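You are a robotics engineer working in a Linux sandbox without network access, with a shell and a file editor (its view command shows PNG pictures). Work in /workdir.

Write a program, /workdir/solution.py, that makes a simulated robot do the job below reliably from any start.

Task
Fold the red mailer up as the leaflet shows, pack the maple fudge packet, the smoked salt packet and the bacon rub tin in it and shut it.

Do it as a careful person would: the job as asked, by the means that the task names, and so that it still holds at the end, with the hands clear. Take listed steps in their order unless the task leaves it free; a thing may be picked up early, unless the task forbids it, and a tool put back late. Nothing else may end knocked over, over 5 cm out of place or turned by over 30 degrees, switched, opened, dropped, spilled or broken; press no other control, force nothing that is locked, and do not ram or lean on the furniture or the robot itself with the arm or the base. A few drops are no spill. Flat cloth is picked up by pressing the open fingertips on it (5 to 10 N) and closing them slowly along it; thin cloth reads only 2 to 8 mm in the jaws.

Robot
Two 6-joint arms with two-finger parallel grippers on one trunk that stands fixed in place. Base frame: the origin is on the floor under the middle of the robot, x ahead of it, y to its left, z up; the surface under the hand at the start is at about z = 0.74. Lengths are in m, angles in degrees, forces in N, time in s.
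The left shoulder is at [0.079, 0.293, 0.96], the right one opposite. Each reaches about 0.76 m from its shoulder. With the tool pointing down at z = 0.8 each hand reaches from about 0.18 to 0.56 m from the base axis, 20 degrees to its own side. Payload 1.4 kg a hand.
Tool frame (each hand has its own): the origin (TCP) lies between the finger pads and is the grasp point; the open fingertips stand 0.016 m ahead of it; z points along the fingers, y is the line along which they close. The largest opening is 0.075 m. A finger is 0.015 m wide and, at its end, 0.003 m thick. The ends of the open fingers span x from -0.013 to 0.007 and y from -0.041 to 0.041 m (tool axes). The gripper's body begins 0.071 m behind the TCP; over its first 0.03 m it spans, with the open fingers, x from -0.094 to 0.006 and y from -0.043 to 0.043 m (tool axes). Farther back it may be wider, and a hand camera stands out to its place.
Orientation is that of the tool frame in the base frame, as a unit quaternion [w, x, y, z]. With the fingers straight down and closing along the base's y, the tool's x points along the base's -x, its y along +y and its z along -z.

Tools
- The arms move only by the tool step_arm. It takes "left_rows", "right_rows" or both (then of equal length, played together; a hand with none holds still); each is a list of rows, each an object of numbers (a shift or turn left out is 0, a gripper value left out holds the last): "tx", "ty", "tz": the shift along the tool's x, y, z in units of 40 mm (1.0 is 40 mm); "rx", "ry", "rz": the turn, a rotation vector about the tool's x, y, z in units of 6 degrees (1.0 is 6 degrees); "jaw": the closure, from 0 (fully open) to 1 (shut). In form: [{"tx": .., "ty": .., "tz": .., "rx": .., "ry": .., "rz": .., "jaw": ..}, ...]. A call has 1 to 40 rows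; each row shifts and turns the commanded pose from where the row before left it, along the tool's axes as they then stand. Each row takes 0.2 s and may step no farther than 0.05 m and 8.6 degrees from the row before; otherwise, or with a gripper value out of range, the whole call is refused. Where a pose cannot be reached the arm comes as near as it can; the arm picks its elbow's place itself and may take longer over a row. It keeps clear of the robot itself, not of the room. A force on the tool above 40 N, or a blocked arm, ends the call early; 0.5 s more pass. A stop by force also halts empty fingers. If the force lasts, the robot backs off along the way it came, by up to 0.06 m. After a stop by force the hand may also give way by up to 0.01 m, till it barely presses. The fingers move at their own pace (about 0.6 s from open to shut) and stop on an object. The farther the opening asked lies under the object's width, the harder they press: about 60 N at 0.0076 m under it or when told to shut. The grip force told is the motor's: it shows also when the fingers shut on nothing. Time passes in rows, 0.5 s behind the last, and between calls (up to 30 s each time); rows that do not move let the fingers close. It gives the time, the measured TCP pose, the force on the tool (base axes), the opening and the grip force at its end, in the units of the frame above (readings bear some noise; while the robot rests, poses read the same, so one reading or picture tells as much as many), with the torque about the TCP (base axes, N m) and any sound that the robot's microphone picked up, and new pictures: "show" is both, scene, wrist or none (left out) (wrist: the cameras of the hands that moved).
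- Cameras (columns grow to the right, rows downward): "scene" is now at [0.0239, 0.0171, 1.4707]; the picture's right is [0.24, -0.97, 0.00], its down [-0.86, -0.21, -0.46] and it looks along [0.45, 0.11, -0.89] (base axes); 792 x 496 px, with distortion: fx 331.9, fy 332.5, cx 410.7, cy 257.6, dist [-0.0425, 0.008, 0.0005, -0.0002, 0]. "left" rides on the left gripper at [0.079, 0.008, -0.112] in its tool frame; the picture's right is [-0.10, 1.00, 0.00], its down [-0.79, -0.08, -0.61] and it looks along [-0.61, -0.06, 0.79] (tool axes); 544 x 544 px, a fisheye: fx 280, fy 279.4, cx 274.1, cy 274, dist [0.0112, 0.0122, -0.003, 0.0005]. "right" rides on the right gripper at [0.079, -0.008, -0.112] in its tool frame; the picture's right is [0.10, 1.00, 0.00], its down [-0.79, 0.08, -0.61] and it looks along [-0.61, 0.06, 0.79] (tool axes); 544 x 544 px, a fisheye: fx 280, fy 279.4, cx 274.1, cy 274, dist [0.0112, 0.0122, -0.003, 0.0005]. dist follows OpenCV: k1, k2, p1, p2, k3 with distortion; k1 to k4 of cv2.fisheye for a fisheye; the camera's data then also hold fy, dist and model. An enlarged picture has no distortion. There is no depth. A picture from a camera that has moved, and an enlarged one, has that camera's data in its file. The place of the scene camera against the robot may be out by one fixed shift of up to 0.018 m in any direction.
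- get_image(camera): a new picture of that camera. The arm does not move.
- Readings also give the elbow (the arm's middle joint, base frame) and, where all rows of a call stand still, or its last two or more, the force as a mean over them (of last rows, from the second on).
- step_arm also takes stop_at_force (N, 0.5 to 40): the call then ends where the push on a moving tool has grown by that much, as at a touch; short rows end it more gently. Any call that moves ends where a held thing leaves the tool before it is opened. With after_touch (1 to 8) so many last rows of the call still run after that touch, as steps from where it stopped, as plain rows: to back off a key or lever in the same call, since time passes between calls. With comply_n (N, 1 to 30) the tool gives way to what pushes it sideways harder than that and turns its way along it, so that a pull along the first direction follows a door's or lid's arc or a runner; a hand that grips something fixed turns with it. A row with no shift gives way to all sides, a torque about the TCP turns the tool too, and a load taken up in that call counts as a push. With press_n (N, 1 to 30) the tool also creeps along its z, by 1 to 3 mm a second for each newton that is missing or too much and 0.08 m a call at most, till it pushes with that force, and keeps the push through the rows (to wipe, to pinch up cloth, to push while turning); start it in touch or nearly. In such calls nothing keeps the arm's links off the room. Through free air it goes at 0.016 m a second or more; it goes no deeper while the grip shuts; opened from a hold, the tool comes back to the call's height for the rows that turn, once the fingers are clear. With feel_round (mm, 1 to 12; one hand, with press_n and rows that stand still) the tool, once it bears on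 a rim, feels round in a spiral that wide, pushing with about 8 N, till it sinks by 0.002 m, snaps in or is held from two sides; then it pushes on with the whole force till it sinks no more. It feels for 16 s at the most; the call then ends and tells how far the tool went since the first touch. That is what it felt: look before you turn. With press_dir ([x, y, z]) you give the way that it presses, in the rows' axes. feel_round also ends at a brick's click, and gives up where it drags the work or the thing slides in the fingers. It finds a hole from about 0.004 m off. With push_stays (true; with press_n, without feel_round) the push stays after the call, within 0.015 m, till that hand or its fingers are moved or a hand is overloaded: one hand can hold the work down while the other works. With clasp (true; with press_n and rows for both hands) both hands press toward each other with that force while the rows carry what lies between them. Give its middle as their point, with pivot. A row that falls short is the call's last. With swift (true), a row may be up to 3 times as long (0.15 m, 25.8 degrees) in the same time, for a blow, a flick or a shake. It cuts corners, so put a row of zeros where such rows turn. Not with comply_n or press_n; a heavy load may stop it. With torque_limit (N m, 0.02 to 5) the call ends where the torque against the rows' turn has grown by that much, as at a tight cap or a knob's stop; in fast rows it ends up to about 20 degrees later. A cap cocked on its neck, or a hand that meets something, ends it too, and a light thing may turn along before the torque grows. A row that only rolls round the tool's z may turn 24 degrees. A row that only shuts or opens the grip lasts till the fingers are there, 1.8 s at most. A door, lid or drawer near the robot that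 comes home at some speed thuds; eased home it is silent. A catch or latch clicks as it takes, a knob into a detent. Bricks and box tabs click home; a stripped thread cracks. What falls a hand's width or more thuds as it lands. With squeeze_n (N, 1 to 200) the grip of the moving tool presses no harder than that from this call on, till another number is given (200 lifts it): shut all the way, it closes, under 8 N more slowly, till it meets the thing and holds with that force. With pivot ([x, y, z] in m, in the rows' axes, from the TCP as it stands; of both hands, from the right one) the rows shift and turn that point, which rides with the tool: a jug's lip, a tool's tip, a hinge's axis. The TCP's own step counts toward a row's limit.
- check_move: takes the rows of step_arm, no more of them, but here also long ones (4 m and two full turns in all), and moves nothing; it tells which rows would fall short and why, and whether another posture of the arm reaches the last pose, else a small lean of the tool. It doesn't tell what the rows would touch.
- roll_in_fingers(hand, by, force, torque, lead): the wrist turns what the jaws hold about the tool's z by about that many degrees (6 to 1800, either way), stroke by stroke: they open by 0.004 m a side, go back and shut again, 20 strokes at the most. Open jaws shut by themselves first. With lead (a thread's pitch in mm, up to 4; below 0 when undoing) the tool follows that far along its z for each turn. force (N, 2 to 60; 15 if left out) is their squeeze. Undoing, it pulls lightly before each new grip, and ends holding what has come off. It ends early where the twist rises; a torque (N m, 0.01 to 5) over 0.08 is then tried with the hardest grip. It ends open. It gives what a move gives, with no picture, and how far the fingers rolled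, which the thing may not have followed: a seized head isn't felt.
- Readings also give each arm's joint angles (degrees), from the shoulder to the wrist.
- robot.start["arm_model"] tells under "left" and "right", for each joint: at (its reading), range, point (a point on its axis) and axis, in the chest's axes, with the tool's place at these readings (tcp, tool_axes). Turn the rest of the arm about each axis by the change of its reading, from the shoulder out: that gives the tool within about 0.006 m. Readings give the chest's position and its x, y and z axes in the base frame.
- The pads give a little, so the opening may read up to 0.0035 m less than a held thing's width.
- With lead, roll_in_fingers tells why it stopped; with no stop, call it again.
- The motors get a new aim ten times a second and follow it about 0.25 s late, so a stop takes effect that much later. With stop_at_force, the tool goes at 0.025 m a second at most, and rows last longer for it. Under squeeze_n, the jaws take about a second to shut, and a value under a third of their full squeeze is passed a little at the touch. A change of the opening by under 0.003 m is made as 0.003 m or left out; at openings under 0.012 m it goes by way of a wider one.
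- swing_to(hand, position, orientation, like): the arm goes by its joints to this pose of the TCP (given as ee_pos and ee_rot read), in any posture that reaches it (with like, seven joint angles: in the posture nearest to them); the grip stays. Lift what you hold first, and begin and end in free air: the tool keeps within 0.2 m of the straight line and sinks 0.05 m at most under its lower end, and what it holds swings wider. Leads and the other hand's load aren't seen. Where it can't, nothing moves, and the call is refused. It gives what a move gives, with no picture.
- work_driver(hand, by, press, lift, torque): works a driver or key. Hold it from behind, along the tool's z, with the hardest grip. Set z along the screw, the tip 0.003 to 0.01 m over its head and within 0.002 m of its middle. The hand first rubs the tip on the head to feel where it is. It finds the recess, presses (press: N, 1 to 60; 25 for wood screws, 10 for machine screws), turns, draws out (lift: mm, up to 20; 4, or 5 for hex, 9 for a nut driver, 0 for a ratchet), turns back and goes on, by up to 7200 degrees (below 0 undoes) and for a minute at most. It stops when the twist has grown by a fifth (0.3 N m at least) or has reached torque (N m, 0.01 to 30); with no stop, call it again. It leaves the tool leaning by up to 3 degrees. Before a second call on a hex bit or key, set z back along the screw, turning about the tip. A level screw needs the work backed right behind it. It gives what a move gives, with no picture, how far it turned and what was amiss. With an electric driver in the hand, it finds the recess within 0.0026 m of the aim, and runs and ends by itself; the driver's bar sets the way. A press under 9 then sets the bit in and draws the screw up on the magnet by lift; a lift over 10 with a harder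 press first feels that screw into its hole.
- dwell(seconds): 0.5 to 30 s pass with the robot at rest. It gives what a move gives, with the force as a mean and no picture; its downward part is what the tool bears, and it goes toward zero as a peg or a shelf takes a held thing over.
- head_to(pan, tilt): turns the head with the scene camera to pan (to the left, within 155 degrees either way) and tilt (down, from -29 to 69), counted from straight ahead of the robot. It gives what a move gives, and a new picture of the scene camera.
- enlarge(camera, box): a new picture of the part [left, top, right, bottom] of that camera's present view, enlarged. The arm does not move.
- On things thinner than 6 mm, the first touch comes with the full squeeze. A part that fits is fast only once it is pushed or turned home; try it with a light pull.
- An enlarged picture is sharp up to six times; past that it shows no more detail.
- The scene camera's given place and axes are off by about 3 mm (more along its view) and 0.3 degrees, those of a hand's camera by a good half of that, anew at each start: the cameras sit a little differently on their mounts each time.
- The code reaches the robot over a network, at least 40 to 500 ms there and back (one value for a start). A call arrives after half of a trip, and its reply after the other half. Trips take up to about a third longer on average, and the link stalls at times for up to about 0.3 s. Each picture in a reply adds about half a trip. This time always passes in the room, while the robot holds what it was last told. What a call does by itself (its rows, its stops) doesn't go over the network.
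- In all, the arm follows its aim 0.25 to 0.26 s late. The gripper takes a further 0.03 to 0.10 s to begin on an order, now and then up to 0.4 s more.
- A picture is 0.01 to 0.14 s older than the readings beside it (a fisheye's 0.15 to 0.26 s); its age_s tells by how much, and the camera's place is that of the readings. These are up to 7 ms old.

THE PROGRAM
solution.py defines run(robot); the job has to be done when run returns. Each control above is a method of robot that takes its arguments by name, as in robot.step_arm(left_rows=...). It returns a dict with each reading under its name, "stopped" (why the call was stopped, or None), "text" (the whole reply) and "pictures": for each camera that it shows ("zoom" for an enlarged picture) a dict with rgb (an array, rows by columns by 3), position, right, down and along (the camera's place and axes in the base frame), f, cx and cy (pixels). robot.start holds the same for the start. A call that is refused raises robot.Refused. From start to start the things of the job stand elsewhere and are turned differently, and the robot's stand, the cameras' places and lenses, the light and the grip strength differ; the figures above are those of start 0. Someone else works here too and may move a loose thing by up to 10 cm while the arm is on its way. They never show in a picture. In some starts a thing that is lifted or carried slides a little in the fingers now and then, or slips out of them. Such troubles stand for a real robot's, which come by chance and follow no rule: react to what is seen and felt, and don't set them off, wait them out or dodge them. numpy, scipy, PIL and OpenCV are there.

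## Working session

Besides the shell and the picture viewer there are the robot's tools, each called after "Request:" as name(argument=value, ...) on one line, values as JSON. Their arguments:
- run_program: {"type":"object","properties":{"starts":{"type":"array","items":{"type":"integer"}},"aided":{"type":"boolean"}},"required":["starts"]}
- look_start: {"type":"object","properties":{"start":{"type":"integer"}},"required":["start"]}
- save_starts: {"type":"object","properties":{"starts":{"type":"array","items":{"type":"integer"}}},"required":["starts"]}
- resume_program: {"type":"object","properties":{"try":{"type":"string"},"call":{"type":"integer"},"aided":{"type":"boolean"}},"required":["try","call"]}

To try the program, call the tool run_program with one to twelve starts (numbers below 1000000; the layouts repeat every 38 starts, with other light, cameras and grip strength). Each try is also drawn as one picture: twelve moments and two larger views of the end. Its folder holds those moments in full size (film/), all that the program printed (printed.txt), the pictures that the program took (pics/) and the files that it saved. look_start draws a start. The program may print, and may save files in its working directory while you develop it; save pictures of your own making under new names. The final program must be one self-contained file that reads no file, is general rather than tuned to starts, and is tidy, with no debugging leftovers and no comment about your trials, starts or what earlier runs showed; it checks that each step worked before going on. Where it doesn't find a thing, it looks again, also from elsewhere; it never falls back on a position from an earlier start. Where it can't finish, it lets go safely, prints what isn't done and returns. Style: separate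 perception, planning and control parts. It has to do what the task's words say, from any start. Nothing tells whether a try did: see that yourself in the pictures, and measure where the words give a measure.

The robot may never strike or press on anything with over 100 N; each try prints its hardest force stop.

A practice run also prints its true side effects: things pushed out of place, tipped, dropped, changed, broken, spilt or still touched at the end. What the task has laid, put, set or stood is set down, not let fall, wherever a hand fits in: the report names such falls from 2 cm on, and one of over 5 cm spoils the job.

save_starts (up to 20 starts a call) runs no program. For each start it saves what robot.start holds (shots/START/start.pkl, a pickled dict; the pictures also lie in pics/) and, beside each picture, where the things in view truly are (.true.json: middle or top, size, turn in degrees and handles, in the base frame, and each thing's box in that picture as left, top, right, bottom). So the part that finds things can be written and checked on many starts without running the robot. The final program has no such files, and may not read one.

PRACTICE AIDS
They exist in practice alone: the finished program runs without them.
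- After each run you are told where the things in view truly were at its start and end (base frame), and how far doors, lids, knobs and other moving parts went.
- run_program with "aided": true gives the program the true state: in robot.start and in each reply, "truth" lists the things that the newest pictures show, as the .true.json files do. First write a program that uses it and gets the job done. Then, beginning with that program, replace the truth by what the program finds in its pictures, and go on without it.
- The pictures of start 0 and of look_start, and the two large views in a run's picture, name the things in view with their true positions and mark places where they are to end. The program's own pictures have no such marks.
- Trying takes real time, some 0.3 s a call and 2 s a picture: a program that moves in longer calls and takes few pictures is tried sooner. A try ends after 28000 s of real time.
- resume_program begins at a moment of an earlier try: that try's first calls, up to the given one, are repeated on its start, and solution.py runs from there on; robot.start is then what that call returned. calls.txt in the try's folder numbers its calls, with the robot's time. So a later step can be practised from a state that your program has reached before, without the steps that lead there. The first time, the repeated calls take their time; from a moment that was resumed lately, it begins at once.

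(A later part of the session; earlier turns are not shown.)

```bash
cd /workdir/dev; cat src/60_job.py
```

```text
# ==========================================================================================
# The job
# ==========================================================================================

class Job:
    """The steps of the job. Each is checked in a picture, and tried again till it has worked."""

    MAIN_GRIP = FrontGrip(RIGHT, 32, 32, RIGHT, 24)
    HOLDING_GRIPS = {side: FrontGrip(side, side * 50, 32, side, slope=side * 0.45) for side in (LEFT, RIGHT)}

    def __init__(self, robot):
        self.robot, self.body = robot, Body(robot)
        self.sight = Sight(robot, self.body.arms)
        self.hands, self.tracker = Hands(self.body, self.sight), self.sight.tracker
        self.packed = set()

    def steps(self):
        """The steps in the leaflet's order, each as its name, its method and that method's arguments."""
        return [("find the mailer", self.survey),
                ("raise the front wall", self.fold_front_wall),
                ("raise the back wall", self.fold_back_wall),
                ("turn the left ears in", self.fold_ears, LEFT),
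                ("turn the right ears in", self.fold_ears, RIGHT),
                ("roll the right side over", self.fold_side, RIGHT),
                ("roll the left side over", self.fold_side, LEFT),
                ("pack the packets and the tin", self.pack),
                ("turn the lid's wings in", self.fold_wings),
                ("bend the tuck flap", self.fold_tuck),
                ("shut the lid", self.shut)]

    def take(self, step, *arguments):
        """Take a step. If it fails, take the hands away and begin it once more."""
        try:
            step(*arguments)
        except Failure as failure:
            print(f"Beginning a step again: {failure}")
            self.hands.back_off()
            step(*arguments)

    def angle(self, crease):
        return self.tracker.angles[crease]

    def measured(self, crease, *others):
        self.sight.measure(crease, *others)
        return self.angle(crease)

    def achieve(self, aim, done, act, tries=4):
        """Act till `done` tells that the aim is reached."""
        for attempt in range(tries + 1):
            try:
                if done():
                    return
                if attempt < tries:
                    self.say(aim)  #dev
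                    act()
            except Setback as setback:
                print(f"While trying to {aim}: {setback}")
                self.hands.back_off()
        raise Failure(f"could not {aim}")

    # ---------------------------------------------------------------- looking round

    def survey(self):
        for side in (LEFT, RIGHT):
            self.body.travel(SIDE_NAME[side], [Hands.resting_way(side)])
        for pan in (0, 25, -25):
            self.robot.head_to(pan=pan, tilt=62)
            if self.sight.find_mailer(anywhere=True):
                return self.sight.map_table()
        raise Failure("the mailer was not found")

    def find_items(self, items):
        """Look for the items from the head, and for any that is missing from the hands."""
        hands, sight = self.hands, self.sight
        hands.stand_by(*(side for side in (LEFT, RIGHT) if side != hands.holder))
        picture = sight.picture("scene")
        missing = [item for item in items if not sight.find_item(item, picture)]
        for (x, y), side in itertools.product(((330, 380), (440, 200)), (LEFT, RIGHT)):
            if missing:
                hands.let_go()
                lookout = Pose((x, -side * y, 220), turn(Z, -90) @ stance(side, 0, 15, -90))
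                hands.travel(side, Way(lookout, width=OPEN), WORLD)
                picture = sight.picture(SIDE_NAME[side])
                missing = [item for item in missing if not sight.find_item(item, picture)]
                hands.stand_by(side)
        if missing:
            raise Setback(f"the {missing[0].name} was not found")

    # ---------------------------------------------------------------- moving things about

    def move_aside(self, item, zone):
        """Put an item down outside the zone, where it is easy to take."""
        hands, here = self.hands, self.sight.items[item]
        hands.let_go()
        plan = parking(hands.room(item), self.sight, item, zone)
        if plan is None:
            shift = parking_spots(self.sight, item, zone, LEFT if here.p[1] > 0 else RIGHT)[0] - here.p
            return hands.drag(item, shift * 90 / max(norm(shift), 90))
        grasp, place = plan
        self.say(f"park {item.name} {here.p} {here.yaw:.0f} -> {place.p} {place.yaw:.0f}")  #dev
        hands.pick_up(item, grasp)
        hands.set_down(item, grasp, place, 40, 24)

    def clear(self, zone):
        """Take the items out of a zone."""
        distances, loose = BENCH.distances(BENCH.mask(zone)), [item for item in ITEMS if item not in self.packed]

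        def in_the_way():
            places = self.sight.items
            return [item for item in loose if distances[BENCH.cells(places[item](item.outline))].min() < 14]

        def is_clear():
            self.find_items(loose)
            return not in_the_way()

        self.achieve("clear the table", is_clear, lambda: self.move_aside(in_the_way()[0], zone), 9)

    def flat_place(self):
        return working_place(self.sight.table, -112, FLAT_ZONE)

    def box_place(self):
        return working_place(self.sight.table, -90, BOX_ZONE)

    def make_room(self, goal):
        """Clear the items off the mailer's way to a place."""
        zone = swept(self.tracker, route(self.sight.table, self.tracker.place, goal))
        zone += map(self.box_place(), BOX_ZONE)
        if self.angle("back wall") < 60:
            zone += map(self.flat_place(), FLAT_ZONE)
        self.clear(zone)

    def shift_mailer(self, goal, last_grip):
        """Slide the mailer by its front wall to a place. It ends held with the last grip."""
        hands = self.hands
        for _ in range(6):
            self.make_room(goal)
            grip, places = farthest_carry(self.body.arms, route(self.sight.table, self.tracker.place, goal), last_grip)
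            hands.pinch(grip)
            if norm(self.tracker.place.p - places[0].p) < 30:
                ways = [slack(grip.pinch(90), 6 * Z).seen_from(place) for place in places]
                self.tracker.expect_place(places[len(places) // 2], 40, 15)
                hands.move(grip.side, ways + [grip.pinch(90).seen_from(places[-1])], WORLD, step=16, swing=4, rest=2)
                hands.check_pinch(grip.side, "front wall")
                self.tracker.expect_place(places[-1], 6, 3)
                self.say(f"carried {grip.side} {grip.x} {len(places)} to {places[-1].p} {places[-1].yaw:.0f}")  #dev
                if grip is last_grip and norm(places[-1].twist_to(goal)) < 1e-3:
                    return self.sight.measure()
            hands.let_go()
            self.sight.measure("front wall")
        raise Setback("the mailer could not be brought to its place")

    # ---------------------------------------------------------------- front and back wall

    def bite(self, grip):
        """Close the fingers across the low front wall and roll it up."""
        hands, side, first, roll = self.hands, grip.side, max(self.angle("front wall"), 0), 28
        span, (down, forward, squeeze) = 66 * cos(first), (24, 7, 12) if first < 9 else (19, 5, 18)
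        slow_roll = [1, *steps(2, 4, 0.5), 5, 6, 7, 8, 10, 12, 15, 19, 23, roll]
        climb = grip.climb(first, roll, 14) if first > 5 else []
        try:
            hands.move(side, [slack(grip.bite(0), 6 * Z), grip.bite(0), grip.bite(0, OPEN, down, 0, -2),
                              grip.bite(0, OPEN, down, forward / 2, -2)], step=8, rest=2)
            hands.move(side, [grip.bite(0, span + 2, down, forward, -1, span - 8)], rest=4, squeeze_n=squeeze)
            self.say(f"   bitten {hands.arm(side).width - span:.1f} lag {hands.lag(side)} {np.degrees(self.tracker.place.R.T @ hands.arm(side).goal.twist_to(hands.arm(side).pose)[3:])[0]:.1f}")  #dev
            hands.move(side, [grip.bite(angle, span, down, forward * (1 - angle / 40), min(5.5, 2 * angle))
                              for angle in slow_roll])
            self.note(f"rolled {hands.arm(side).width - span:.1f} {np.degrees(self.tracker.place.R.T @ hands.arm(side).goal.twist_to(hands.arm(side).pose)[3:])}")  #dev
            if climb:
                hands.move(side, climb, rest=2, squeeze_n=200)
            self.body.wait(3)
            release = [slack(way, width=min(way.width + 30, OPEN)) for way in climb[::-2]]
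            release += [grip.bite(angle, width=OPEN) for angle in (24, 12)]
        except Blocked:
            release = [Way(self.tracker.place.inverse() @ hands.arm(side).goal, width=OPEN)]
        hands.move(side, release + [grip.bite(2, width=OPEN)], step=20, rest=0, squeeze_n=200)
        self.tracker.expect_angle("front wall", float(np.interp(first, [0, 10, 21], [10, 25, 62])), 9)
        self.tracker.expect_place(self.tracker.place @ Pose((12 if climb else 4) * Y), 14, 3)

    def raise_front_wall(self):
        """Work the flat front wall up with one hand, in bites that each take a deeper hold of it."""
        hands, arms, goal = self.hands, self.body.arms, self.flat_place()
        self.make_room(goal)
        grip, ease = biting_grip(arms, self.tracker.place, front_grips())
        self.say(f"bite grip {grip.side} {grip.x} ease {ease:.0f} R{np.round(grip.R[:, 0] * 10)}")  #dev
        shift = goal(BLANK_MIDDLE.p) - self.tracker.place(BLANK_MIDDLE.p)
        if ease < 9 and norm(shift) > 25:
            return hands.drag(None, 55 * unit(shift))
        side, origin = grip.side, self.tracker.place.p
        hands.come_to(side, slack(grip.bite(0), 90 * Z, OPEN))
        for _ in range(5):
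            hands.move(side, [slack(grip.bite(0), (25 + self.angle("front wall") / 2) * Z, OPEN)], rest=2)
            seen = self.sight.look(SIDE_NAME[side], "front wall")
            self.say(f"bite {self.angle('front wall'):.1f} {changes(self)}")  #dev
            if (not seen or self.angle("front wall") > 45 or norm(self.tracker.place.p - origin) > 45
                    or biting_grip(arms, self.tracker.place, [grip])[1] < min(4, ease - 3)):
                break
            self.bite(grip)
        hands.withdraw(side, 50 * Z)
        hands.stand_by(side)

    def crease_front_wall(self):
        """Bend the front wall well past upright, so that it stays up."""
        grip = self.MAIN_GRIP
        self.hands.move(RIGHT, [grip.pinch(angle, 6) for angle in steps(90, 146, 8)], rest=2)
        self.note("overbent")  #dev
        self.body.wait(8)
        self.hands.move(RIGHT, [grip.pinch(angle, 3) for angle in (130, 115, 100, 90)], swing=7, rest=2)
        self.sight.measure()

    def start_back_wall(self):
        """Tip the bottom up by the front wall, while the other hand holds the back wall down."""
        hands, grip = self.hands, self.MAIN_GRIP
        self.shift_mailer(self.flat_place(), grip)
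        self.crease_front_wall()
        hands.press(LEFT, (-66, 74), stance(LEFT, 30, 0, 0), 19)

        def tipped(angle, lift):
            way = grip.pinch(90 - angle / 6, -lift)
            return way.seen_from(Pose.hinged(PANELS["back wall"].hinge, -X, angle))

        hands.move(RIGHT, [tipped(angle, 3) for angle in steps(0, 34, 6)], rest=2)
        self.note("tipped")  #dev
        self.body.wait(6)
        hands.move(RIGHT, [tipped(angle, 0) for angle in (24, 12)], rest=0)
        hands.withdraw(LEFT, 50 * Z, 60 * Z - 50 * X)
        self.tracker.expect_angle("back wall", 9, 5)
        self.tracker.tipped = True
        hands.let_go()
        hands.stand_by(LEFT)

    def lift_back_wall(self):
        """Wedge a finger under the lid's wing and lift it, while the other hand holds the bottom."""
        hands, name, last = self.hands, "right lid wing", 80
        hands.press(LEFT, (-45, -4), stance(LEFT, 15, 15, 0), 18)
        self.sight.measure()
        wing = np.clip(self.angle(name), 0, 20)

        def way(angle):
            R = stance(RIGHT, *between({13: (54, 0, -90), 30: (58, -5, -90), 60: (58, -20, -90)}, angle))
            angles = {"back wall": angle, name: 20 + 0.7 * wing}
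            return push(name, angles, (112 - 0.9 * wing, 186), R, crease="back wall")

        floor = standing_on(vec(118 - 0.5 * wing, 188, 1), way(0).pose.R)
        hands.come_to(RIGHT, Way(floor.shifted(50 * X + 50 * Z), width=0))
        hands.move(RIGHT, [Way(floor.shifted(45 * X + 10 * Z)), Way(floor.shifted(35 * X + 2 * Z)), Way(floor, -2 * X)]
                   + [way(angle) for angle in steps(13, last, 7)], step=9, rest=2)
        self.note("lifted")  #dev
        self.body.wait(6)
        hands.move(RIGHT, [slack(way(angle)) for angle in steps(last, 42, 15)], step=16, rest=0)
        hands.withdraw(RIGHT, 50 * X, 80 * Z + 20 * X)
        hands.withdraw(LEFT, 80 * Z, 40 * Z - 80 * X)
        self.tracker.expect_angle("back wall", 42, 8)
        self.tracker.expect_angle(name, wing + 10, 6)
        hands.stand_by(RIGHT, LEFT)

    def crease_back_wall(self):
        """Push the lid over till the back wall is well past upright, while the other hand holds a side."""
        hands, last = self.hands, 156
        hands.press(LEFT, (-200, 10), stance(LEFT, 20, 15, -70), 22)

        def way(angle):
            x, y, *lean = between({70: (64, 250, 55, 0), 86: (45, 245, 45, -10), 100: (25, 206, 35, -15),
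                                   118: (25, 172, 25, -15), 130: (25, 135, 20, -12), 140: (25, 108, 20, -10)}, angle)
            name = "tuck flap" if y > 229 else "lid" if y > 119 else "back wall"
            return push(name, {"back wall": angle}, (x, y), stance(RIGHT, *lean, -90), crease="back wall")

        first = self.angle("back wall")
        begin = slack(way(first), -14 * unit(way(first).force), 0)
        hands.travel(RIGHT, slack(begin, 50 * X + 10 * Z))
        hands.move(RIGHT, [begin] + [way(angle) for angle in steps(first, last, 4)], step=12, rest=2)
        self.note("pushed")  #dev
        self.body.wait(8)
        hands.move(RIGHT, [slack(way(angle)) for angle in steps(last, 78, 12)], step=18, rest=0)
        hands.withdraw(RIGHT, 50 * Z + 30 * X)
        hands.withdraw(LEFT, 90 * Z)
        for name, angle in (("back wall", 86), ("front wall", 75), ("lid", 5),
                            ("left back ear", -12), ("right back ear", -12)):
            self.tracker.expect_angle(name, angle, 7)
        hands.stand_by(RIGHT, LEFT)

    def fold_front_wall(self):
        self.achieve("raise the front wall", lambda: self.measured("front wall") > 42, self.raise_front_wall, 10)

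    def fold_back_wall(self):
        def act():
            angle = self.angle("back wall")
            step = self.start_back_wall if angle < 5 else self.lift_back_wall if angle < 30 else self.crease_back_wall
            step()

        def is_up():
            unsure = ["front wall"] if self.angle("back wall") < 5 else []
< truncated lines 292-402 >
...ged")  #dev
        hands.move(side, [outer_wall_way(side, angle) for angle in steps(14, 90, 8)], rest=2)
        self.note("outer up")  #dev

    def roll_side(self, side):
        """Raise a side, from flat or from where it has sprung back to, and roll it over the ears."""
        hands, (outer, roll) = self.hands, self.side_angles(side)
        self.hold_for(side)
        if roll < 40:
            self.raise_outer_wall(side)
            ways = [roll_way(side, 90, angle) for angle in steps(0, 100, 10)]
        elif roll < 95:
            first = roll_way(side, outer, roll)
            hands.come_to(side, slack(first, 70 * Z + side * 20 * X))
            ways = [slack(first, -12 * unit(first.force))]
            ways += [roll_way(side, *stage) for stage in np.linspace((outer, roll, 0), (90, 100, 0.7), 6)]
        else:
            first = righting_way(side, min(outer, 70), 0)
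            hands.come_to(side, slack(first, -70 * first.pose.R[:, 2]))
            ways = [righting_way(side, *stage) for stage in np.linspace((min(outer, 70), 0), (90, 1), 6)]
            ways += [righting_way(side, 90, 1, 147)]
        self.expect_side(side, 50, 100, 20)
        hands.move(side, ways, step=9)
        self.note("half rolled")  #dev
        hands.check_lag(side, 26)
        hands.move(side, [roll_way(side, 90, angle) for angle in (115, 130, 145, 160, 175)], step=7, rest=2)
        self.note("rolled")  #dev

    def squeeze_wall(self, side, heard):
        """Squeeze a rolled wall flat and bear down on it, twisting so that the pads slip and the tabs sink in."""
        hands, height = self.hands, 18
        try:
            hands.move(side, [squeezing_way(side, 0)], rest=5, squeeze_n=10)
            hands.let_go()
            self.note(f"held {hands.arm(side).width:.1f}")  #dev
            hands.move(side, [squeezing_way(side, 0)], rest=6, squeeze_n=32)
            self.note(f"pinched {hands.arm(side).width:.1f}")  #dev
            if not 6.5 < hands.arm(side).width < 12:
                raise Setback("the wall is not rolled round the ears")
            for _ in range(5):
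                stroke = [squeezing_way(side, 0, height, 24, twist) for twist in (-8, 10)]
                hands.move(side, stroke, rest=1, squeeze_n=9)
                height -= hands.lag(side)[2]
                self.note(f"stroked {hands.arm(side).width:.1f} z{height:.0f} {hands.arm(side).sensed_force}")  #dev
                if self.body.clicks >= heard or height < 2:
                    break
        finally:
            self.leave_wall(side, max(height, 0) + 5, self.body.clicks >= heard)

    def leave_wall(self, side, height, caught):
        """Let go of a rolled wall.

        One whose tabs have not caught springs open and clings to the fingers, so the mailer is held first.
        """
        hands, grip = self.hands, self.HOLDING_GRIPS[-side]
        self.expect_side(side, 90, 180, 6)
        for wall in ("front", "back"):
            self.tracker.expect_angle(part(side, f"{wall} ear"), 90, 2)
        try:
            hands.move(side, [squeezing_way(side, 0, height)], rest=1)
            if not caught:
                hands.close_on_front_wall(grip)
                hands.pinch(grip, 8)
                self.note("front wall held")  #dev
        finally:
            hands.move(side, [squeezing_way(side, 44 if caught else OPEN, height)], rest=1, squeeze_n=200)
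        hands.withdraw(side, 85 * Z - 35 * Y)
        self.expect_side(side, 90, 180, 6)

    def seat_tabs(self, side, heard):
        """Press on the top of a rolled wall till the count of clicks is reached."""
        hands = self.hands
        hands.let_go()
        hands.come_to(side, slack(seating_way(side, 0, 0), 45 * Z))
        for y in (0, -24, 24):
            touch = seating_way(side, y, 0)
            hands.move(side, [slack(touch, 10 * Z), touch, seating_way(side, y, 22)], step=10, rest=3)
            self.note(f"pressed {y} {self.body.clicks - heard}")  #dev
            hands.move(side, [touch, slack(touch, 12 * Z)], rest=0)
            if self.body.clicks >= heard:
                break
        hands.withdraw(side, 40 * Z)

    def fold_side(self, side):
        """Fold a side till both its tabs have clicked, or till it stays down under repeated pressing."""
        hands, heard, pressings = self.hands, self.body.clicks + 2, 0
        demands = iter((81, 78, 75, 72))  # the wall rises less with each try, and the rolled side rights it fully
        self.achieve("straighten the lid", lambda: self.lid_clears(side, next(demands)),
                     lambda: self.straighten_lid(side), 3)

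        def is_rolled():
            hands.stand_by(side)
            self.sight.measure(part(side, "outer wall"), part(side, "inner wall"))
            outer, roll = self.side_angles(side)
            return outer > 80 and roll > 160

        def act():
            nonlocal pressings
            if is_rolled():
                hands.let_go()
                hands.come_to(side, slack(squeezing_way(side, 44), 85 * Z - 35 * Y))
                hands.move(side, [squeezing_way(side, 44)], rest=2)
            else:
                pressings = 0
                self.roll_side(side)
            self.squeeze_wall(side, heard)
            if self.body.clicks >= heard or is_rolled():
                self.seat_tabs(side, heard)
                pressings += 1
            hands.stand_by(side)

        def is_seated():
            return pressings >= 1 and self.body.clicks >= heard or pressings >= 3 and is_rolled()

        self.achieve(f"fold the {SIDE_NAME[side]} side", is_seated, act, 7)
        self.expect_side(side, 90, 180, 2)

    # ---------------------------------------------------------------- packing

    def lies_in_mailer(self, item):
        """Whether an item lies inside, clear of where the lid's wings and the tuck flap come down."""
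        x, y, _ = self.tracker.place.inverse()(self.sight.items[item](item.outline)).T
        return np.abs(x).max() < 90 and y.min() > -53 and y.max() < 66

    def put_in(self, item):
        hands, box = self.hands, self.tracker.place
        here, room, spot = self.sight.items[item], hands.room(item), SLOTS[item]
        eases = {grasp: min(room.grasp_ease(grasp, here), hands.arm(grasp.side).ease(
            [grasp.way().seen_from(box @ packing_place(item, grasp, spot))])) for grasp in packing_grasps(item)}
        grasp = max(eases, key=eases.get)
        if eases[grasp] < 3:
            return self.move_aside(item, [box(rectangle(-170, 170, -130, 130))])
        hands.pick_up(item, grasp)
        place = packing_place(item, grasp, spot)
        hands.travel(grasp.side, slack(grasp.way().seen_from(place), 84 * Z), held=item)
        self.sight.look(SIDE_NAME[grasp.side])
        hands.set_down(item, grasp, self.tracker.place @ place, 84, 8)
        hands.stand_by(grasp.side)

    def pack(self):
        def is_in(item):
            self.sight.measure()
            if not (item in self.sight.items and self.lies_in_mailer(item)
                    and self.sight.check_item(item, self.sight.mailer_picture())):
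                self.find_items([item])
            self.item_note(item)  #dev
            return self.lies_in_mailer(item)

        for item in SLOTS:
            self.achieve(f"pack the {item.name}", lambda: is_in(item), lambda: self.put_in(item), 7)
            self.packed.add(item)

    # ---------------------------------------------------------------- the lid

    def swing_wing(self, side):
        hands, name, last = self.hands, part(side, "lid wing"), 160
        self.hold_for(side, 15)

        def way(angle):
            return wing_way(side, self.tracker.angles, angle)

        def clear_of_wing(angle):
            return slack(way(angle), -14 * unit(way(angle).force), 0)

        first = self.angle(name)
        hands.come_to(side, slack(clear_of_wing(first), side * 45 * X))
        middle = max(first + 10, 70)
        hands.move(side, [clear_of_wing(first)] + [way(angle) for angle in steps(first, middle, 10)], step=10, rest=2)
        self.note(f"{name} half")  #dev
        hands.check_lag(side, 30)
        hands.move(side, [way(angle) for angle in steps(middle, last, 10)], step=10, rest=2)
        self.note(f"{name} pushed from {first:.0f}")  #dev
        self.body.wait(4)
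        rest = 0.6 * last
        hands.move(side, [slack(way(angle)) for angle in steps(last, rest - 15, 20)], step=16, rest=0)
        hands.withdraw(side, side * 45 * X + 20 * Z)
        self.tracker.expect_angle(name, rest, 8)
        self.tracker.expect_angle("lid", self.angle("lid"), 4)
        hands.stand_by(side)

    def bend_tuck(self, side):
        hands, name, last = self.hands, "tuck flap", 84
        self.hold_down(-side)
        first = self.angle("lid"), self.angle(name)
        stages = {0: first, 1: (min(first[0], -6), last), 2: (min(first[0], -3), 0.55 * last)}

        def angles(at):
            return {**self.tracker.angles, **dict(zip(("lid", name), between(stages, at)))}

        hands.come_to(side, lid_pinch(side, name, angles(0), 50, 70))
        hands.move(side, [lid_pinch(side, name, angles(0), 50, back) for back in (35, 0)], rest=2)
        hands.move(side, [lid_pinch(side, name, angles(0), 0)], rest=3)
        hands.check_pinch(side, name)
        self.note("tuck pinched")  #dev
        hands.move(side, [bending_way(side, name, angles(at), min(1, 3 * at)) for at in steps(0, 1, 0.1)], rest=2)
        self.note("tuck bent")  #dev
        self.body.wait(5)
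        hands.move(side, [bending_way(side, name, angles(at), 2 - at) for at in steps(1, 2, 0.34)]
                   + [lid_pinch(side, name, angles(2), 30)], rest=1)
        hands.move(side, [lid_pinch(side, name, angles(2), back=60)], step=16, rest=0)
        self.tracker.expect_angle("lid", stages[2][0], 6)
        self.tracker.expect_angle(name, stages[2][1], 8)
        hands.stand_by(side)

    def draw_tuck_in(self, side):
        """Bend the tuck flap in with one finger, so that its corner with the lid comes into the open hand."""
        hands, at_rest = self.hands, self.tracker.angles
        lid, tuck = at_rest["lid"], at_rest["tuck flap"]
        stages = [stage for stage in ((20, 75, 38), (32, 96, 38)) if stage[0] > lid and stage[1] > tuck]
        stages = [(lid, tuck, 44)] + stages + [(39, 115, 38)]
        ways = [tucking_way(side, at_rest, *between(dict(enumerate(stages)), at))
                for at in steps(0, len(stages) - 1, 0.125)]
        behind = vec(0, cos(lid + tuck), sin(lid + tuck))
        hands.come_to(side, slack(ways[0], 15 * behind + 12 * Z + side * 110 * X))
        hands.move(side, [slack(ways[0], 12 * behind), ways[0]], step=10, rest=0)
        hands.move(side, ways, step=8, rest=2)
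        self.note("tucked")  #dev

    def grip_corner(self, side):
        """Close the hand little by little on the corner of lid and tuck flap, and tell the opening that holds it.

        The flap has to be bent enough to pass the front wall, but has to keep the spring that holds the lid shut.
        """
        angles = self.tracker.angles
        for width, enough in ((49, 114), (43, 114), (38, 114), (33, 110), (27, 108), (21, 104)):
            self.hands.move(side, [corner_way(side, angles, 39, width)], step=4, rest=4, squeeze_n=200)
            self.tracker.expect_angle("lid", 45, 8)
            self.tracker.expect_angle("tuck flap", 112, 15)
            self.note(f"corner {self.hands.arm(side).width:.1f}")  #dev
            self.sight.look(SIDE_NAME[-side], "lid", "tuck flap")
            self.say(f"   seen {self.angle('back wall'):.0f} {self.angle('lid'):.0f} {self.angle('tuck flap'):.0f}")  #dev
            if self.angle("tuck flap") > enough:
                return width
        raise Setback("the tuck flap does not bend far enough")

    def lower_lid(self, side):
        """Lead the tuck flap in behind the front wall, and leave one finger on the lid."""
        hands = self.hands
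        self.hold_down(-side)
        self.draw_tuck_in(side)
        width, angles = self.grip_corner(side), {**self.tracker.angles, "back wall": 90}
        hands.move(side, [corner_way(side, angles, lid, width) for lid in steps(39, 69, 4)], step=8, rest=2)
        self.note("carried")  #dev
        self.tracker.expect_angle("lid", 82, 6)
        self.tracker.expect_angle("tuck flap", 97, 6)
        hands.check_lag(side, 32)
        hands.move(side, [lid_way(side, 73, 1.2)], step=5, rest=2)
        self.note("released")  #dev
        hands.check_lag(side, 32)

    def press_lid(self, side):
        hands = self.hands
        ways = [lid_way(side, lid, 1.5) for lid in steps(73, 90, 3)]
        hands.move(side, ways + [lid_way(side, 90, 2.5)], step=8, rest=2)
        self.note("down")  #dev
        self.body.wait(15)
        for name in ("lid", "tuck flap"):
            self.tracker.expect_angle(name, 90, 3)
        hands.withdraw(side, 60 * Z)
        hands.stand_by(side)

    def fold_wings(self):
        for side in (LEFT, RIGHT):
            name = part(side, "lid wing")
            self.achieve(f"turn the {name} in", lambda: self.measured(name) > 88, lambda: self.swing_wing(side))

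    def fold_tuck(self):
        def is_bent():
            self.sight.measure("lid", "tuck flap")
            return self.angle("tuck flap") > 28

        self.achieve("bend the tuck flap", is_bent, lambda: self.bend_tuck(RIGHT))

    def measure_lid(self):
        """Measure the lid from the side, once it has come forward."""
        hands = self.hands
        hands.let_go()
        hands.travel(LEFT, slack(wall_top_way(LEFT), 60 * Z + LEFT * 50 * X))
        for guess in ((self.angle("lid"), self.angle("tuck flap")), (22, 75), (55, 45)):
            for name, angle in zip(("lid", "tuck flap"), guess):
                self.tracker.expect_angle(name, angle, 5)
            if self.sight.look("left", "lid", "tuck flap"):
                self.say(f"side view {self.angle('back wall'):.0f} {self.angle('lid'):.0f} {self.angle('tuck flap'):.0f} {changes(self)}")  #dev
                return
        raise Setback("the lid is not to be seen")

    def shut(self):
        """Shut the lid and press it twice, which takes the spring out of its crease."""
        hands, pressings = self.hands, 0

        def is_tucked(gap):
            return self.angle("back wall") + self.angle("lid") > 180 - gap and self.angle("tuck flap") > 80

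        def is_shut():
            if self.angle("lid") > 20:
                self.measure_lid()
            return pressings >= 2 and is_tucked(6)

        def act():
            nonlocal pressings
            if is_tucked(14):
                hands.stand_by(LEFT)
                hands.come_to(RIGHT, slack(lid_way(RIGHT, 73, 0), 40 * Z))
            else:
                pressings = 0
                self.lower_lid(RIGHT)
            self.press_lid(RIGHT)
            pressings += 1

        self.achieve("shut the lid", is_shut, act, 6)
        hands.stand_by(LEFT, RIGHT)
```

```bash
cd /workdir/dev; sed -n 288,404p src/60_job.py; cat src/tail.py 2>/dev/null || cat tail.py
```

```text
            step()

        def is_up():
            unsure = ["front wall"] if self.angle("back wall") < 5 else []
            return self.measured("back wall", *unsure) > 74

        self.achieve("raise the back wall", is_up, act, 8)

    # ---------------------------------------------------------------- ears and sides

    def bring_to_place(self, grip):
        """See to it that the mailer stands at its place, with room around it."""
        goal = self.box_place()
        self.hands.let_go()
        self.sight.measure()
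        twist = self.tracker.place.twist_to(goal)
        if norm(twist[:3]) > 22 or np.degrees(norm(twist[3:])) > 6:
            self.shift_mailer(goal, grip)
        else:
            self.make_room(goal)

    def hold_for(self, side, down=10):
        """Hold the mailer by its front wall with the other hand, while this side is worked on."""
        grip = self.HOLDING_GRIPS[-side]
        if self.hands.grip != grip:
            self.bring_to_place(grip)
        self.hands.pinch(grip, down)

    def hold_down(self, side):
        """Hold the mailer by the top of a rolled wall, which leaves the lid's way free."""
        hands = self.hands
        if hands.holder != side or hands.grip or norm(hands.lag(side)) > 15:
            if self.angle("lid") < 12:
                self.bring_to_place(self.HOLDING_GRIPS[side])
            hands.hold_down(side)

    def swing_ear(self, side, wall):
        hands, name = self.hands, part(side, f"{wall} ear")
        self.hold_for(side)
        flat = wall == "back" and self.angle(name) < 40
        stances, last = EAR_STANCES["back, flat" if flat else wall], 102 if flat else 156

        def way(angle):
            return ear_way(side, wall, stances, self.tracker.angles, angle)

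        def clear_of_ear(angle):
            return slack(way(angle), -12 * unit(way(angle).force), 0)

        aside, first = side * 45 * X if wall == "back" else side * 15 * X + 50 * Z, self.angle(name)
        hands.come_to(side, slack(clear_of_ear(first), aside + 30 * Z))
        hands.move(side, [slack(clear_of_ear(first), aside), clear_of_ear(first)]
                   + [way(angle) for angle in steps(first, last, 10)], step=10, rest=2)
        self.body.wait(3)
        rest = 0.58 * last
        hands.move(side, [slack(way(angle)) for angle in steps(last, rest - 15, 20)], step=16, rest=0)
        hands.withdraw(side, side * 45 * X + 10 * Z, side * 15 * X + 50 * Z)
        self.tracker.expect_angle(name, rest, 8)
        self.tracker.expect_angle("back wall", self.angle("back wall"), 5)

    def fold_ears(self, side):
        for wall in ("back", "front"):
            name = part(side, f"{wall} ear")
            self.achieve(f"turn the {name} in", lambda: self.measured(name) > 80, lambda: self.swing_ear(side, wall), 5)
        self.hands.stand_by(side)

    def straighten_lid(self, side):
        """Pinch the lid with its wing, right the back wall and lean the lid back."""
        hands = self.hands
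        self.hold_for(side)
        lid = self.angle("lid")
        stages = {0: (self.angle("back wall"), lid), 1: (97, 1.7 * np.clip(lid, -10, 0) - 20)}

        def angles(share):
            return dict(zip(("back wall", "lid"), between(stages, share)))

        hands.come_to(side, lid_pinch(side, "lid", angles(0), 60, 110))
        hands.move(side, [lid_pinch(side, "lid", angles(0))], step=16)
        hands.move(side, [lid_pinch(side, "lid", angles(0), 0)], rest=3)
        hands.check_pinch(side, "lid")
        self.note("lid pinched")  #dev
        hands.move(side, [bending_way(side, "lid", angles(share), -share) for share in steps(0, 1, 0.2)], rest=2)
        self.note("lid bent")  #dev
        self.body.wait(3)
        hands.move(side, [bending_way(side, "lid", angles(0.8), -0.4), lid_pinch(side, "lid", angles(0.55)),
                          lid_pinch(side, "lid", angles(0.55), 50)], rest=1)
        hands.move(side, [lid_pinch(side, "lid", angles(0.55), back=110)], step=20, rest=0)
        for name, angle in (("back wall", 88), ("lid", -7), (part(side, "lid wing"), 3)):
            self.tracker.expect_angle(name, angle, 4)
        hands.stand_by(side)

    def lid_clears(self, side, upright):
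        """Whether the back wall is as upright as this, and the lid's wing out of the way of this side's walls."""
        wing = part(side, "lid wing")
        self.sight.measure("back wall", "lid", wing)
        corners = fold(self.tracker.angles)[wing](PANELS[wing].outline)
        return self.angle("back wall") > upright and corners[np.abs(corners[:, 0]) > 120, 1].min() > 56

    def side_angles(self, side):
        """The angle of a side's outer wall, and how far its inner wall is rolled against that."""
        outer, top, inner = (self.angle(part(side, name)) for name in ("outer wall", "wall top", "inner wall"))
        return outer, top + inner

    def expect_side(self, side, outer, roll, spread):
        for name, angle in (("outer wall", outer), ("wall top", roll / 2), ("inner wall", roll / 2)):
            self.tracker.expect_angle(part(side, name), angle, spread)

    def raise_outer_wall(self, side):
        """Tip the mailer so that a finger gets under the side's far end, and lift that upright."""
        hands, grip = self.hands, self.HOLDING_GRIPS[-side]
        floor = Way(standing_on(vec(side * 216, -8, 1.5), outer_wall_way(side, 0).pose.R), width=0)
        hands.come_to(side, slack(floor, side * 45 * X + 45 * Z))
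        hands.move(-side, [grip.pinch(86).seen_from(Pose.hinged(-side * 230 * X, -side * Y, 5))], rest=2)
        hands.move(side, [slack(floor, side * 42 * X + 10 * Z), slack(floor, side * 28 * X), floor], step=9)
        hands.move(-side, [grip.pinch(86), grip.pinch(86, 15)], step=8)
        self.note("wedged")  #dev
        hands.move(side, [outer_wall_way(side, angle) for angle in steps(14, 90, 8)], rest=2)
        self.note("outer up")  #dev


def run(robot):
    job = Job(robot)
    steps_left = job.steps()
    try:
        while steps_left:
            job.take(*steps_left[0][1:])
            steps_left.pop(0)
    except (Failure, robot.Refused) as trouble:
        with contextlib.suppress(Failure, robot.Refused):
            job.hands.back_off()
        print(f"Stopped: {trouble}. Not done: {'; '.join(step[0] for step in steps_left)}.")
    else:
        print("The mailer is folded, packed and shut.")
```

```bash
cd /workdir/dev; cat src/35_sight.py
```

```text
class Grid:
    """Square cells on a level plane; the rows run along x and the columns along y."""

    def __init__(self, origin, shape, cell, height=0.0):
        self.origin, self.shape, self.cell, self.height = np.asarray(origin, float), shape, cell, height
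        rows, columns = np.indices(shape)
        self.points = np.dstack([origin[0] + cell * rows, origin[1] + cell * columns, np.full(shape, height)])

    def cells(self, points):
        """The rows and columns of the cells nearest to these points."""
        index = np.round((points[..., :2] - self.origin) / self.cell).astype(int)
        return tuple(np.moveaxis(np.clip(index, 0, np.array(self.shape) - 1), -1, 0))

    def mask(self, polygons):
        mask = np.zeros(self.shape, np.uint8)
        for polygon in polygons:
            corners = (polygon[:, :2] - self.origin) / self.cell
            cv2.fillPoly(mask, [np.round(corners[:, ::-1] * 16).astype(np.int32)], 1, shift=4)
        return mask

    def shadow(self, eye, points):
        """Where the eye sees these points on the plane."""
        return eye + (points - eye) * ((eye[2] - self.height) / (eye[2] - points[:, 2:]))

    def view(self, picture, image):
        return picture.sample(image, picture.project(self.points))

    def seen(self, picture, spheres):
        """Which cells the picture shows, clear of the arms."""
        hidden = hidden_by(spheres, picture.pose.p, self.points[::2, ::2].reshape(-1, 3))
        hidden = hidden.reshape(self.shape[0] // 2, -1).repeat(2, 0).repeat(2, 1)
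        return picture.contains(picture.project(self.points)) & ~hidden

    def distances(self, mask):
        """How far each cell lies from the mask."""
        return cv2.distanceTransform((mask == 0).astype(np.uint8), cv2.DIST_L2, 5).clip(0, 1000) * self.cell


BENCH = Grid((-100, -800), (290, 400), 4.0)


def disc(radius):
    return cv2.getStructuringElement(cv2.MORPH_ELLIPSE, (2 * radius + 1, 2 * radius + 1))


def correlation(image, template):
    return cv2.matchTemplate(image.astype(np.float32), template.astype(np.float32), cv2.TM_CCORR)


def convex(points):
    """The corners of the convex hull of these points, going by x and y."""
    return points[cv2.convexHull(points[:, :2].astype(np.float32), returnPoints=False)[:, 0]]


def mailer_mask(grid, eye, places):
    """The cells that the mailer's panels at these places hide from the eye."""
    outlines = [place(PANELS[name].outline) for name, place in places.items()]
    return cv2.morphologyEx(grid.mask([grid.shadow(eye, outline) for outline in outlines]), cv2.MORPH_CLOSE, disc(1))


def item_mask(grid, eye, item, place):
    """The cells that an item hides from the eye."""
    corners = place(np.vstack([item.outline, item.outline + Item.HEIGHT * Z]))
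    return grid.mask([convex(grid.shadow(eye, corners))])


def match_mailer(picture, tracker, around, swings, radius):
    """Where the mailer's outline, turned by one of the swings, best fits the red in a picture."""
    evidence = np.where(BENCH.view(picture, picture.redness) > RED, 1, -1) * BENCH.seen(picture, tracker.spheres())
    best = (-1.0, around)
    for swing in swings:
        place = Pose.flat(*around.p[:2], around.yaw + swing)
        inside = mailer_mask(BENCH, picture.pose.p, tracker.panel_places(place=place))
        fringe = cv2.dilate(inside, disc(5))
        left, top, width, height = cv2.boundingRect(fringe)
        template = (2.0 * inside - fringe)[top:top + height, left:left + width]
        scores = correlation(evidence, template) / fringe.sum()
        rows, columns = np.indices(scores.shape)
        scores[np.hypot(rows - top, columns - left) * BENCH.cell > radius] = -1
        _, score, _, (column, row) = cv2.minMaxLoc(scores)
        if score > best[0]:
            best = (score, place.shifted(BENCH.cell * vec(row - top, column - left, 0)))
    return best[1]


def tints(colours):
    """The red and the blue of colours against their green, as logarithms."""
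    logs = np.log(colours + 10)
    return logs[..., [0, 2]] - logs[..., [1]]


def contrast(image):
    return np.sqrt((np.array(np.gradient(image, axis=(0, 1))) ** 2).sum((0, 3)))


def table_tint(colours):
    """The tint that this light and camera give to the grey of the table."""
    tint = tints(colours[colours.sum(-1) > 120])
    tint = tint[np.linalg.norm(tint, axis=-1) < 0.35]
    return np.median(tint, 0) if len(tint) else np.zeros(2)


def item_evidence(colours, grey, item):
    """From 0 to 1, how far each colour leans from grey toward the item's."""
    tint = tints(colours) - grey
    along = tint @ unit(item.tint)
    match = np.clip((along / (np.linalg.norm(tint, axis=-1) + 1e-6) - 0.8) / 0.1, 0, 1)
    return (match * np.clip((along - 0.05) / (0.3 * norm(item.tint)), 0, 1)).astype(np.float32)


def item_sightings(picture, spheres, item, region):
    """The points of a region that look most like the item, each with the table's tint."""
    colours, seen = BENCH.view(picture, picture.rgb), BENCH.seen(picture, spheres)
    grey, eye = table_tint(colours[seen & region]), picture.pose.p
    evidence = item_evidence(colours, grey, item) * seen
    ring = disc(17).astype(np.float32)
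    ring[3:-3, 3:-3] -= disc(14)
    score = cv2.blur(evidence, (9, 9)) - 2 * cv2.filter2D(evidence, -1, ring / ring.sum())
    score = cv2.blur(score, (3, 3)) * region
    for _ in range(2):
        _, best, _, (column, row) = cv2.minMaxLoc(score)
        if best > 0.1:
            point = BENCH.points[row, column]
            yield point + (eye - point) * vec(1, 1, 0) * Item.HEIGHT / 2 / eye[2], grey
        cv2.circle(score, (column, row), 15, 0, -1)


def fit_item(picture, spheres, item, near, grey=None, radius=24):
    """The item's place within a radius of a point, from its tint and the rim of its top, and how well that fits."""
    half = 52 + radius
    grid = Grid(near[:2] - half, (2 * half, 2 * half), 1.0, near[2] + Item.HEIGHT)
    colours, seen = grid.view(picture, picture.rgb), grid.seen(picture, spheres)
    if seen.mean() < 0.2:
        return Pose(near), 0.0
    evidence = (2 * item_evidence(colours, table_tint(colours[seen]) if grey is None else grey, item) - 0.6) * seen
    edges = np.tanh(contrast(cv2.GaussianBlur(np.log(colours + 20), (0, 0), 1.0)) / 0.15) * seen

    def best_of(yaws):
        fits = []
        for yaw in yaws:
            place, core = Pose(near, turn(Z, yaw)), np.s_[radius:-radius, radius:-radius]
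            body, top = item_mask(grid, picture.pose.p, item, place), grid.mask([place(item.outline)])
            rim = cv2.morphologyEx(top, cv2.MORPH_GRADIENT, disc(1))
            layers = (evidence, (2.0 * body - cv2.dilate(body, disc(4))) / body.sum()), (edges, rim / rim.sum())
            scores = sum(correlation(image, template[core]) for image, template in layers)
            _, score, _, (column, row) = cv2.minMaxLoc(scores)
            fits.append((score, place.shifted(vec(row - radius, column - radius, 0))))
        return max(fits, key=lambda fit: fit[0])

    score, place = best_of([0] if item.round else range(0, 180, 8))
    if not item.round:
        score, place = best_of(place.yaw + np.arange(-6, 6.1, 1.5))
    return place, score


class Table:
    """Where the table top is, and what stands on it besides the things of the job."""

    ROBOT_EDGE = 195.0

    def __init__(self, picture, spheres, covered):
        """`covered` marks the cells that the mailer hides."""
        colours = BENCH.view(picture, picture.rgb)
        seen = BENCH.seen(picture, spheres) & (BENCH.points[..., 0] > self.ROBOT_EDGE)
        logs, covered = np.log(colours + 20), cv2.dilate(covered, disc(3))
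        shore = (cv2.dilate(covered, disc(7)) > covered) & seen
        grey = np.linalg.norm(tints(colours) - table_tint(colours[shore]), axis=2) < 0.16
        even = cv2.morphologyEx((seen & grey & (contrast(logs) < 0.09)).astype(np.uint8), cv2.MORPH_OPEN, disc(2))
        count, patches = cv2.connectedComponents(even, connectivity=4)
        brightness, bare = logs.mean(2), np.zeros(BENCH.shape, np.uint8)
        usual = np.median(brightness[shore & (even > 0)])
        for patch in (patches == label for label in range(1, count)):
            if (patch & shore).sum() > 30 and abs(np.median(brightness[patch & shore]) - usual) < 0.3:
                bare[patch] = 1
        self.top = BENCH.mask([convex(BENCH.points[bare > 0])])
        clear = cv2.morphologyEx(bare | covered, cv2.MORPH_CLOSE, disc(3))
        things = cv2.morphologyEx(self.top & ~clear & seen, cv2.MORPH_OPEN, disc(10))
        self.things = cv2.dilate(things, disc(5)) & self.top & ~clear
        self._from_things, self._from_edge = BENCH.distances(self.things), BENCH.distances(1 - self.top)

    def room(self, points):
        """How far these points lie from the things that stand on the table."""
        return self._from_things[BENCH.cells(points)]

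    def support(self, points):
        """How far these points lie inside the table's edge."""
        return self._from_edge[BENCH.cells(points)]


class Sight:
    """Takes the pictures and keeps the estimates of the mailer, the items and the table."""

    def __init__(self, robot, arms):
        self.robot, self.tracker = robot, Tracker(arms)
        self.overview, self.table, self.items = None, None, {}

    def picture(self, camera):
        picture = Picture(camera, self.robot.get_image(camera=camera)["pictures"][camera])
        self.tracker.place_camera(picture)
        if camera == "scene":
            self.overview = picture
        return picture

    def close_up(self, points, margin=10):
        """An enlarged picture of the scene around these points."""
        self.tracker.place_camera(self.overview)
        pixels, size = self.overview.project(points), self.overview.size
        low, high = pixels.min(0) - margin, pixels.max(0) + margin
        half = size / 2 * np.clip(((high - low) / size).max(), 1 / 6, 1)
        middle = np.clip((low + high) / 2, half, size - half)
        box = [int(v) for v in (*(middle - half), *(middle + half))]
        picture = Picture("scene", self.robot.enlarge(camera="scene", box=box)["pictures"]["zoom"])
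        self.tracker.place_camera(picture)
        return picture

    def mailer_picture(self):
        places = self.tracker.panel_places()
        return self.close_up(np.vstack([place(PANELS[name].outline) for name, place in places.items()]), 16)

    def find_mailer(self, creases=(), anywhere=False):
        """Search for the mailer, around its last place or on the whole table. Some creases may have moved."""
        picture, tracker = self.picture("scene"), self.tracker
        before = tracker.snapshot()
        place, span, radius = (Pose.flat(400, 0, 0), 180, 450) if anywhere else (tracker.place, 48, 140)
        for swings in (np.arange(-span, span + 1, 6), np.arange(-6, 7, 2), np.arange(-2, 3)):
            place = match_mailer(picture, tracker, place, swings, radius)
        tracker.expect_place(place, 10, 3)
        if tracker.fit(picture, tracker.steady(creases)):
            tracker.loosen(6, 2)
            if tracker.measure(self.mailer_picture(), creases):
                return True
        tracker.restore(before)
        tracker.place_camera(picture)
        return False

    def look(self, hand, *creases):
        """Refine the estimate with a hand's camera, and search anew if that fails. Tell if the mailer is seen."""
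        self.tracker.loosen()
        picture = self.picture(hand)
        if self.tracker.measure(picture, creases):
            return True
        return self.find_mailer(creases) and self.tracker.measure(picture, creases)

    def measure(self, *creases):
        """Find the mailer's place anew, and the angles of these creases however far they are off."""
        self.tracker.loosen(4, 2)
        if not (self.tracker.measure(self.mailer_picture(), creases) or self.find_mailer(creases)
                or self.find_mailer(creases, anywhere=True)):
            raise Setback("the mailer is not to be seen")

    def map_table(self):
        tracker, picture = self.tracker, self.overview
        tracker.place_camera(picture)
        self.table = Table(picture, tracker.spheres(), mailer_mask(BENCH, picture.pose.p, tracker.panel_places()))

    def find_item(self, item, picture):
        """Search the table for an item, as far as a picture shows it."""
        spheres, region = self.tracker.spheres(), cv2.dilate(self.table.top, disc(3)) & ~self.table.things
        for near, grey in item_sightings(picture, spheres, item, region > 0):
            closer = self.close_up(near + 70 * np.array([X, -X, Y, -Y]), 0) if picture.camera == "scene" else picture
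            place, score = fit_item(closer, spheres, item, near, grey)
            if score > 0.95:
                self.items[item] = place
                return True
        self.items.pop(item, None)
        return False

    def check_item(self, item, picture, radius=24):
        """Refine an item's place with a picture, if that shows it where it was."""
        place, score = fit_item(picture, self.tracker.spheres(), item, self.items[item].p, None, radius)
        if score > 0.65:
            self.items[item] = place
        return score > 0.65
```

```bash
cd /workdir/dev; cat src/50_hands.py; ls ../runs | tail -3; ls ../runs/082* | head -30
```

```text
# ==========================================================================================
# Control: what the hands can do
# ==========================================================================================

class Hands:
    """Moves the hands, by default in the mailer's frame, and holds the mailer with one of them."""

    def __init__(self, body, sight):
        self.body, self.sight, self.tracker = body, sight, sight.tracker
        self.holder, self.grip = None, None

    def arm(self, side):
        return self.body.arms[SIDE_NAME[side]]

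    def room(self, held=None):
        return Room(self.sight, self.body.arms, held)

    def move(self, side, ways, frame=None, **pace):
        frame = frame or self.tracker.place
        self.body.move(SIDE_NAME[side], [way.seen_from(frame) for way in ways], **pace)

    def lag(self, side):
        """How far a hand stays behind the end of its last way, in the mailer's frame."""
        arm = self.arm(side)
        return self.tracker.place.R.T @ (arm.goal.p - arm.pose.p)

    def check_lag(self, side, most):
        if norm(self.lag(side)) > most:
            raise Setback("the card does not give way as it should")

    def travel(self, side, way, frame=None, held=None):
        """Take a hand through free air to a way."""
        way = way.seen_from(frame or self.tracker.place)
        self.body.travel(SIDE_NAME[side], self.room(held).journey(self.arm(side), way))

    def come_to(self, side, way):
        """Take a hand to a way in free air, and there correct its place by its own camera."""
        for _ in range(3):
            before = self.tracker.place
            self.travel(side, way)
            self.sight.look(SIDE_NAME[side])
            if norm(self.tracker.place.p - before.p) < 30:
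                return

    @staticmethod
    def resting_way(side):
        """Where a hand leaves the view of the table free, in the world's frame."""
        return Way(Pose((290, -side * 400, 210), turn(Z, -90) @ stance(side, 10, 0, -60)))

    def stand_by(self, *sides):
        for side in sides:
            if norm(self.arm(side).goal.p - self.resting_way(side).pose.p) > 40:
                self.travel(side, self.resting_way(side), WORLD)

    def withdraw(self, side, *shifts, width=None, frame=None):
        """Ease off and leave along these shifts."""
        here = Way((frame or self.tracker.place).inverse() @ self.arm(side).goal)
        ways = [slack(here, width=width)] + [slack(here, shift) for shift in np.cumsum(shifts, 0)]
        self.move(side, ways, frame, step=18, rest=0)

    def back_off(self):
        """After a mishap, open both hands and draw them out along their fingers."""
        for side in sorted((LEFT, RIGHT), key=lambda side: side == self.holder):
            arm = self.arm(side)
            try:
                if norm(arm.goal.p - self.resting_way(side).pose.p) > 40:
                    width = min(arm.width + 30, OPEN) if arm.width > 1 else None
                    backward = -arm.goal.R[:, 2]
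                    self.withdraw(side, 35 * backward, 45 * unit(Z + backward), width=width, frame=WORLD)
                    self.stand_by(side)
            except Blocked:
                continue
        self.holder = self.grip = None

    def press(self, side, spot, R, force):
        """Hold the flat card down with the fingertips."""
        touch = Way(standing_on(vec(*spot, CARD), R), width=0)
        self.come_to(side, slack(touch, 75 * Z))
        self.move(side, [slack(touch, 8 * Z), touch, Way(touch.pose, -force * Z)], step=10)
        self.tracker.tipped = False

    def drag(self, item, shift):
        """Slide an item, or without one the flat mailer, with a fingertip by a shift in the world's frame."""
        def top():
            return self.sight.items[item](Item.HEIGHT * Z) if item else self.tracker.place(BLANK_MIDDLE(CARD * Z))

        point = top()
        tip, ease = easiest(self.body.arms, fingertips(),
                            lambda tip: [tip.way(at) for at in (point, point + 45 * Z, point + shift)])
        if ease < -5:
            raise Setback("no hand reaches that far")
        side, force = tip.side, 2.5 * unit(shift) - 5 * Z
        self.stand_by(-side)
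        self.travel(side, tip.way(point + 60 * Z), WORLD)
        if item:
            self.look_at(item, side)
        else:
            self.sight.look(SIDE_NAME[side])
        point = top()
        self.move(side, [tip.way(point + 8 * Z), tip.way(point), tip.way(point, -5 * Z), tip.way(point, force),
                         tip.way(point + shift, force), tip.way(point + shift, -5 * Z)], WORLD, step=8)
        self.withdraw(side, 50 * Z, frame=WORLD)
        self.stand_by(side)

    def check_pinch(self, side, name):
        if not 1 < self.arm(side).width < 7:
            raise Setback(f"the {name} is not between the fingers")

    def pinch(self, grip, down=0.0):
        """Hold the mailer by its front wall."""
        if self.grip != grip:
            self.let_go()
            self.stand_by(-grip.side)
            self.close_on_front_wall(grip)
        if down:
            self.move(grip.side, [grip.pinch(88, down)], rest=2)

    def close_on_front_wall(self, grip):
        side, slant = grip.side, -31 * cos(min(self.tracker.angles["front wall"], 90)) * Y
        self.come_to(side, slack(grip.pinch(90, height=95), slant, 72))
        self.holder, self.grip = side, grip
        self.move(side, [slack(grip.pinch(90, height=height), slant) for height in (70, grip.height)], rest=2)
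        self.move(side, [grip.pinch(90, width=0)], rest=3, squeeze_n=200)
        self.check_pinch(side, "front wall")
        self.tracker.expect_angle("front wall", 89, 2)

    def hold_down(self, side):
        """Hold the mailer with the fingertips on the top of a rolled wall."""
        hold = wall_top_way(side)
        self.let_go()
        self.come_to(side, slack(hold, 35 * Z + side * 30 * X))
        self.holder = side
        self.move(side, [slack(hold, 12 * Z + side * 5 * X), slack(hold), hold], step=8, rest=2)
        print('   hold_down', self.lag(side))  #dev
        self.check_lag(side, 20)

    def let_go(self):
        """Take the hand that holds the mailer off it, and aside."""
        side = self.holder
        if self.grip:
            self.move(side, [self.grip.pinch(90), self.grip.pinch(90, width=50)], rest=1)
        if side:
            self.withdraw(side, 75 * self.grip.upward if self.grip else 50 * Z)
            self.holder = self.grip = None
            self.stand_by(side)

    def look_at(self, item, side):
        """Correct an item's place by the camera of a hand that is above it."""
        picture = self.sight.picture(SIDE_NAME[side])
        if not (self.sight.check_item(item, picture) or self.sight.find_item(item, picture)):
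            raise Setback(f"the {item.name} is not where it was")

    def pick_up(self, item, grasp):
        """Take an item off the table, after a look at it from right above."""
        sight, side = self.sight, grasp.side
        for _ in range(3):
            before = sight.items[item]
            self.travel(side, grasp.way(55, OPEN), before)
            self.look_at(item, side)
            place = sight.items[item] = item.nearest_alike(sight.items[item], before)
            if norm(place.p - before.p) < 20 and abs(wrap(place.yaw - before.yaw)) < 15:
                break
            if self.room(item).grasp_ease(grasp, place) < -2:
                raise Setback(f"the {item.name} has been moved")
        self.move(side, [grasp.way(height, min(item.width + 28, OPEN)) for height in (35, 0)], place, step=10, rest=2)
        self.move(side, [grasp.way(0, 0)], place, rest=5, squeeze_n=15)
        self.check_hold(side, item)
        self.move(side, [grasp.way(40)], place, step=10)
        self.check_hold(side, item)

    def check_hold(self, side, item):
        if abs(self.arm(side).width + 1.5 - item.width) > 4.5:
            raise Setback(f"the {item.name} is not in the fingers")

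    def set_down(self, item, grasp, place, height, play):
        """Carry the item to above a place, let it down there, and open the fingers by some play."""
        side, touch = grasp.side, grasp.way().seen_from(place)
        self.travel(side, slack(touch, height * Z), WORLD, item)
        self.check_hold(side, item)
        self.move(side, [slack(touch, 8 * Z), Way(touch.pose, -2 * Z)], WORLD, step=10, rest=2)
        self.move(side, [Way(touch.pose, width=self.arm(side).width + play)], WORLD, rest=2, squeeze_n=200)
        self.sight.items[item] = Pose((*place.p[:2], 0), turn(Z, place.yaw))
        self.withdraw(side, 30 * unit(Z - touch.pose.R[:, 2]), (height - 25) * Z, frame=WORLD)


082_start812
082_start813
082_start814
../runs/082_start805:
calls.txt
film.png
printed.txt
solution.py

../runs/082_start810:
calls.txt
film.png
printed.txt
solution.py

../runs/082_start811:
calls.txt
film.png
printed.txt
solution.py

../runs/082_start812:
calls.txt
film.png
printed.txt
solution.py

../runs/082_start813:
calls.txt
film.png
printed.txt
solution.py
```

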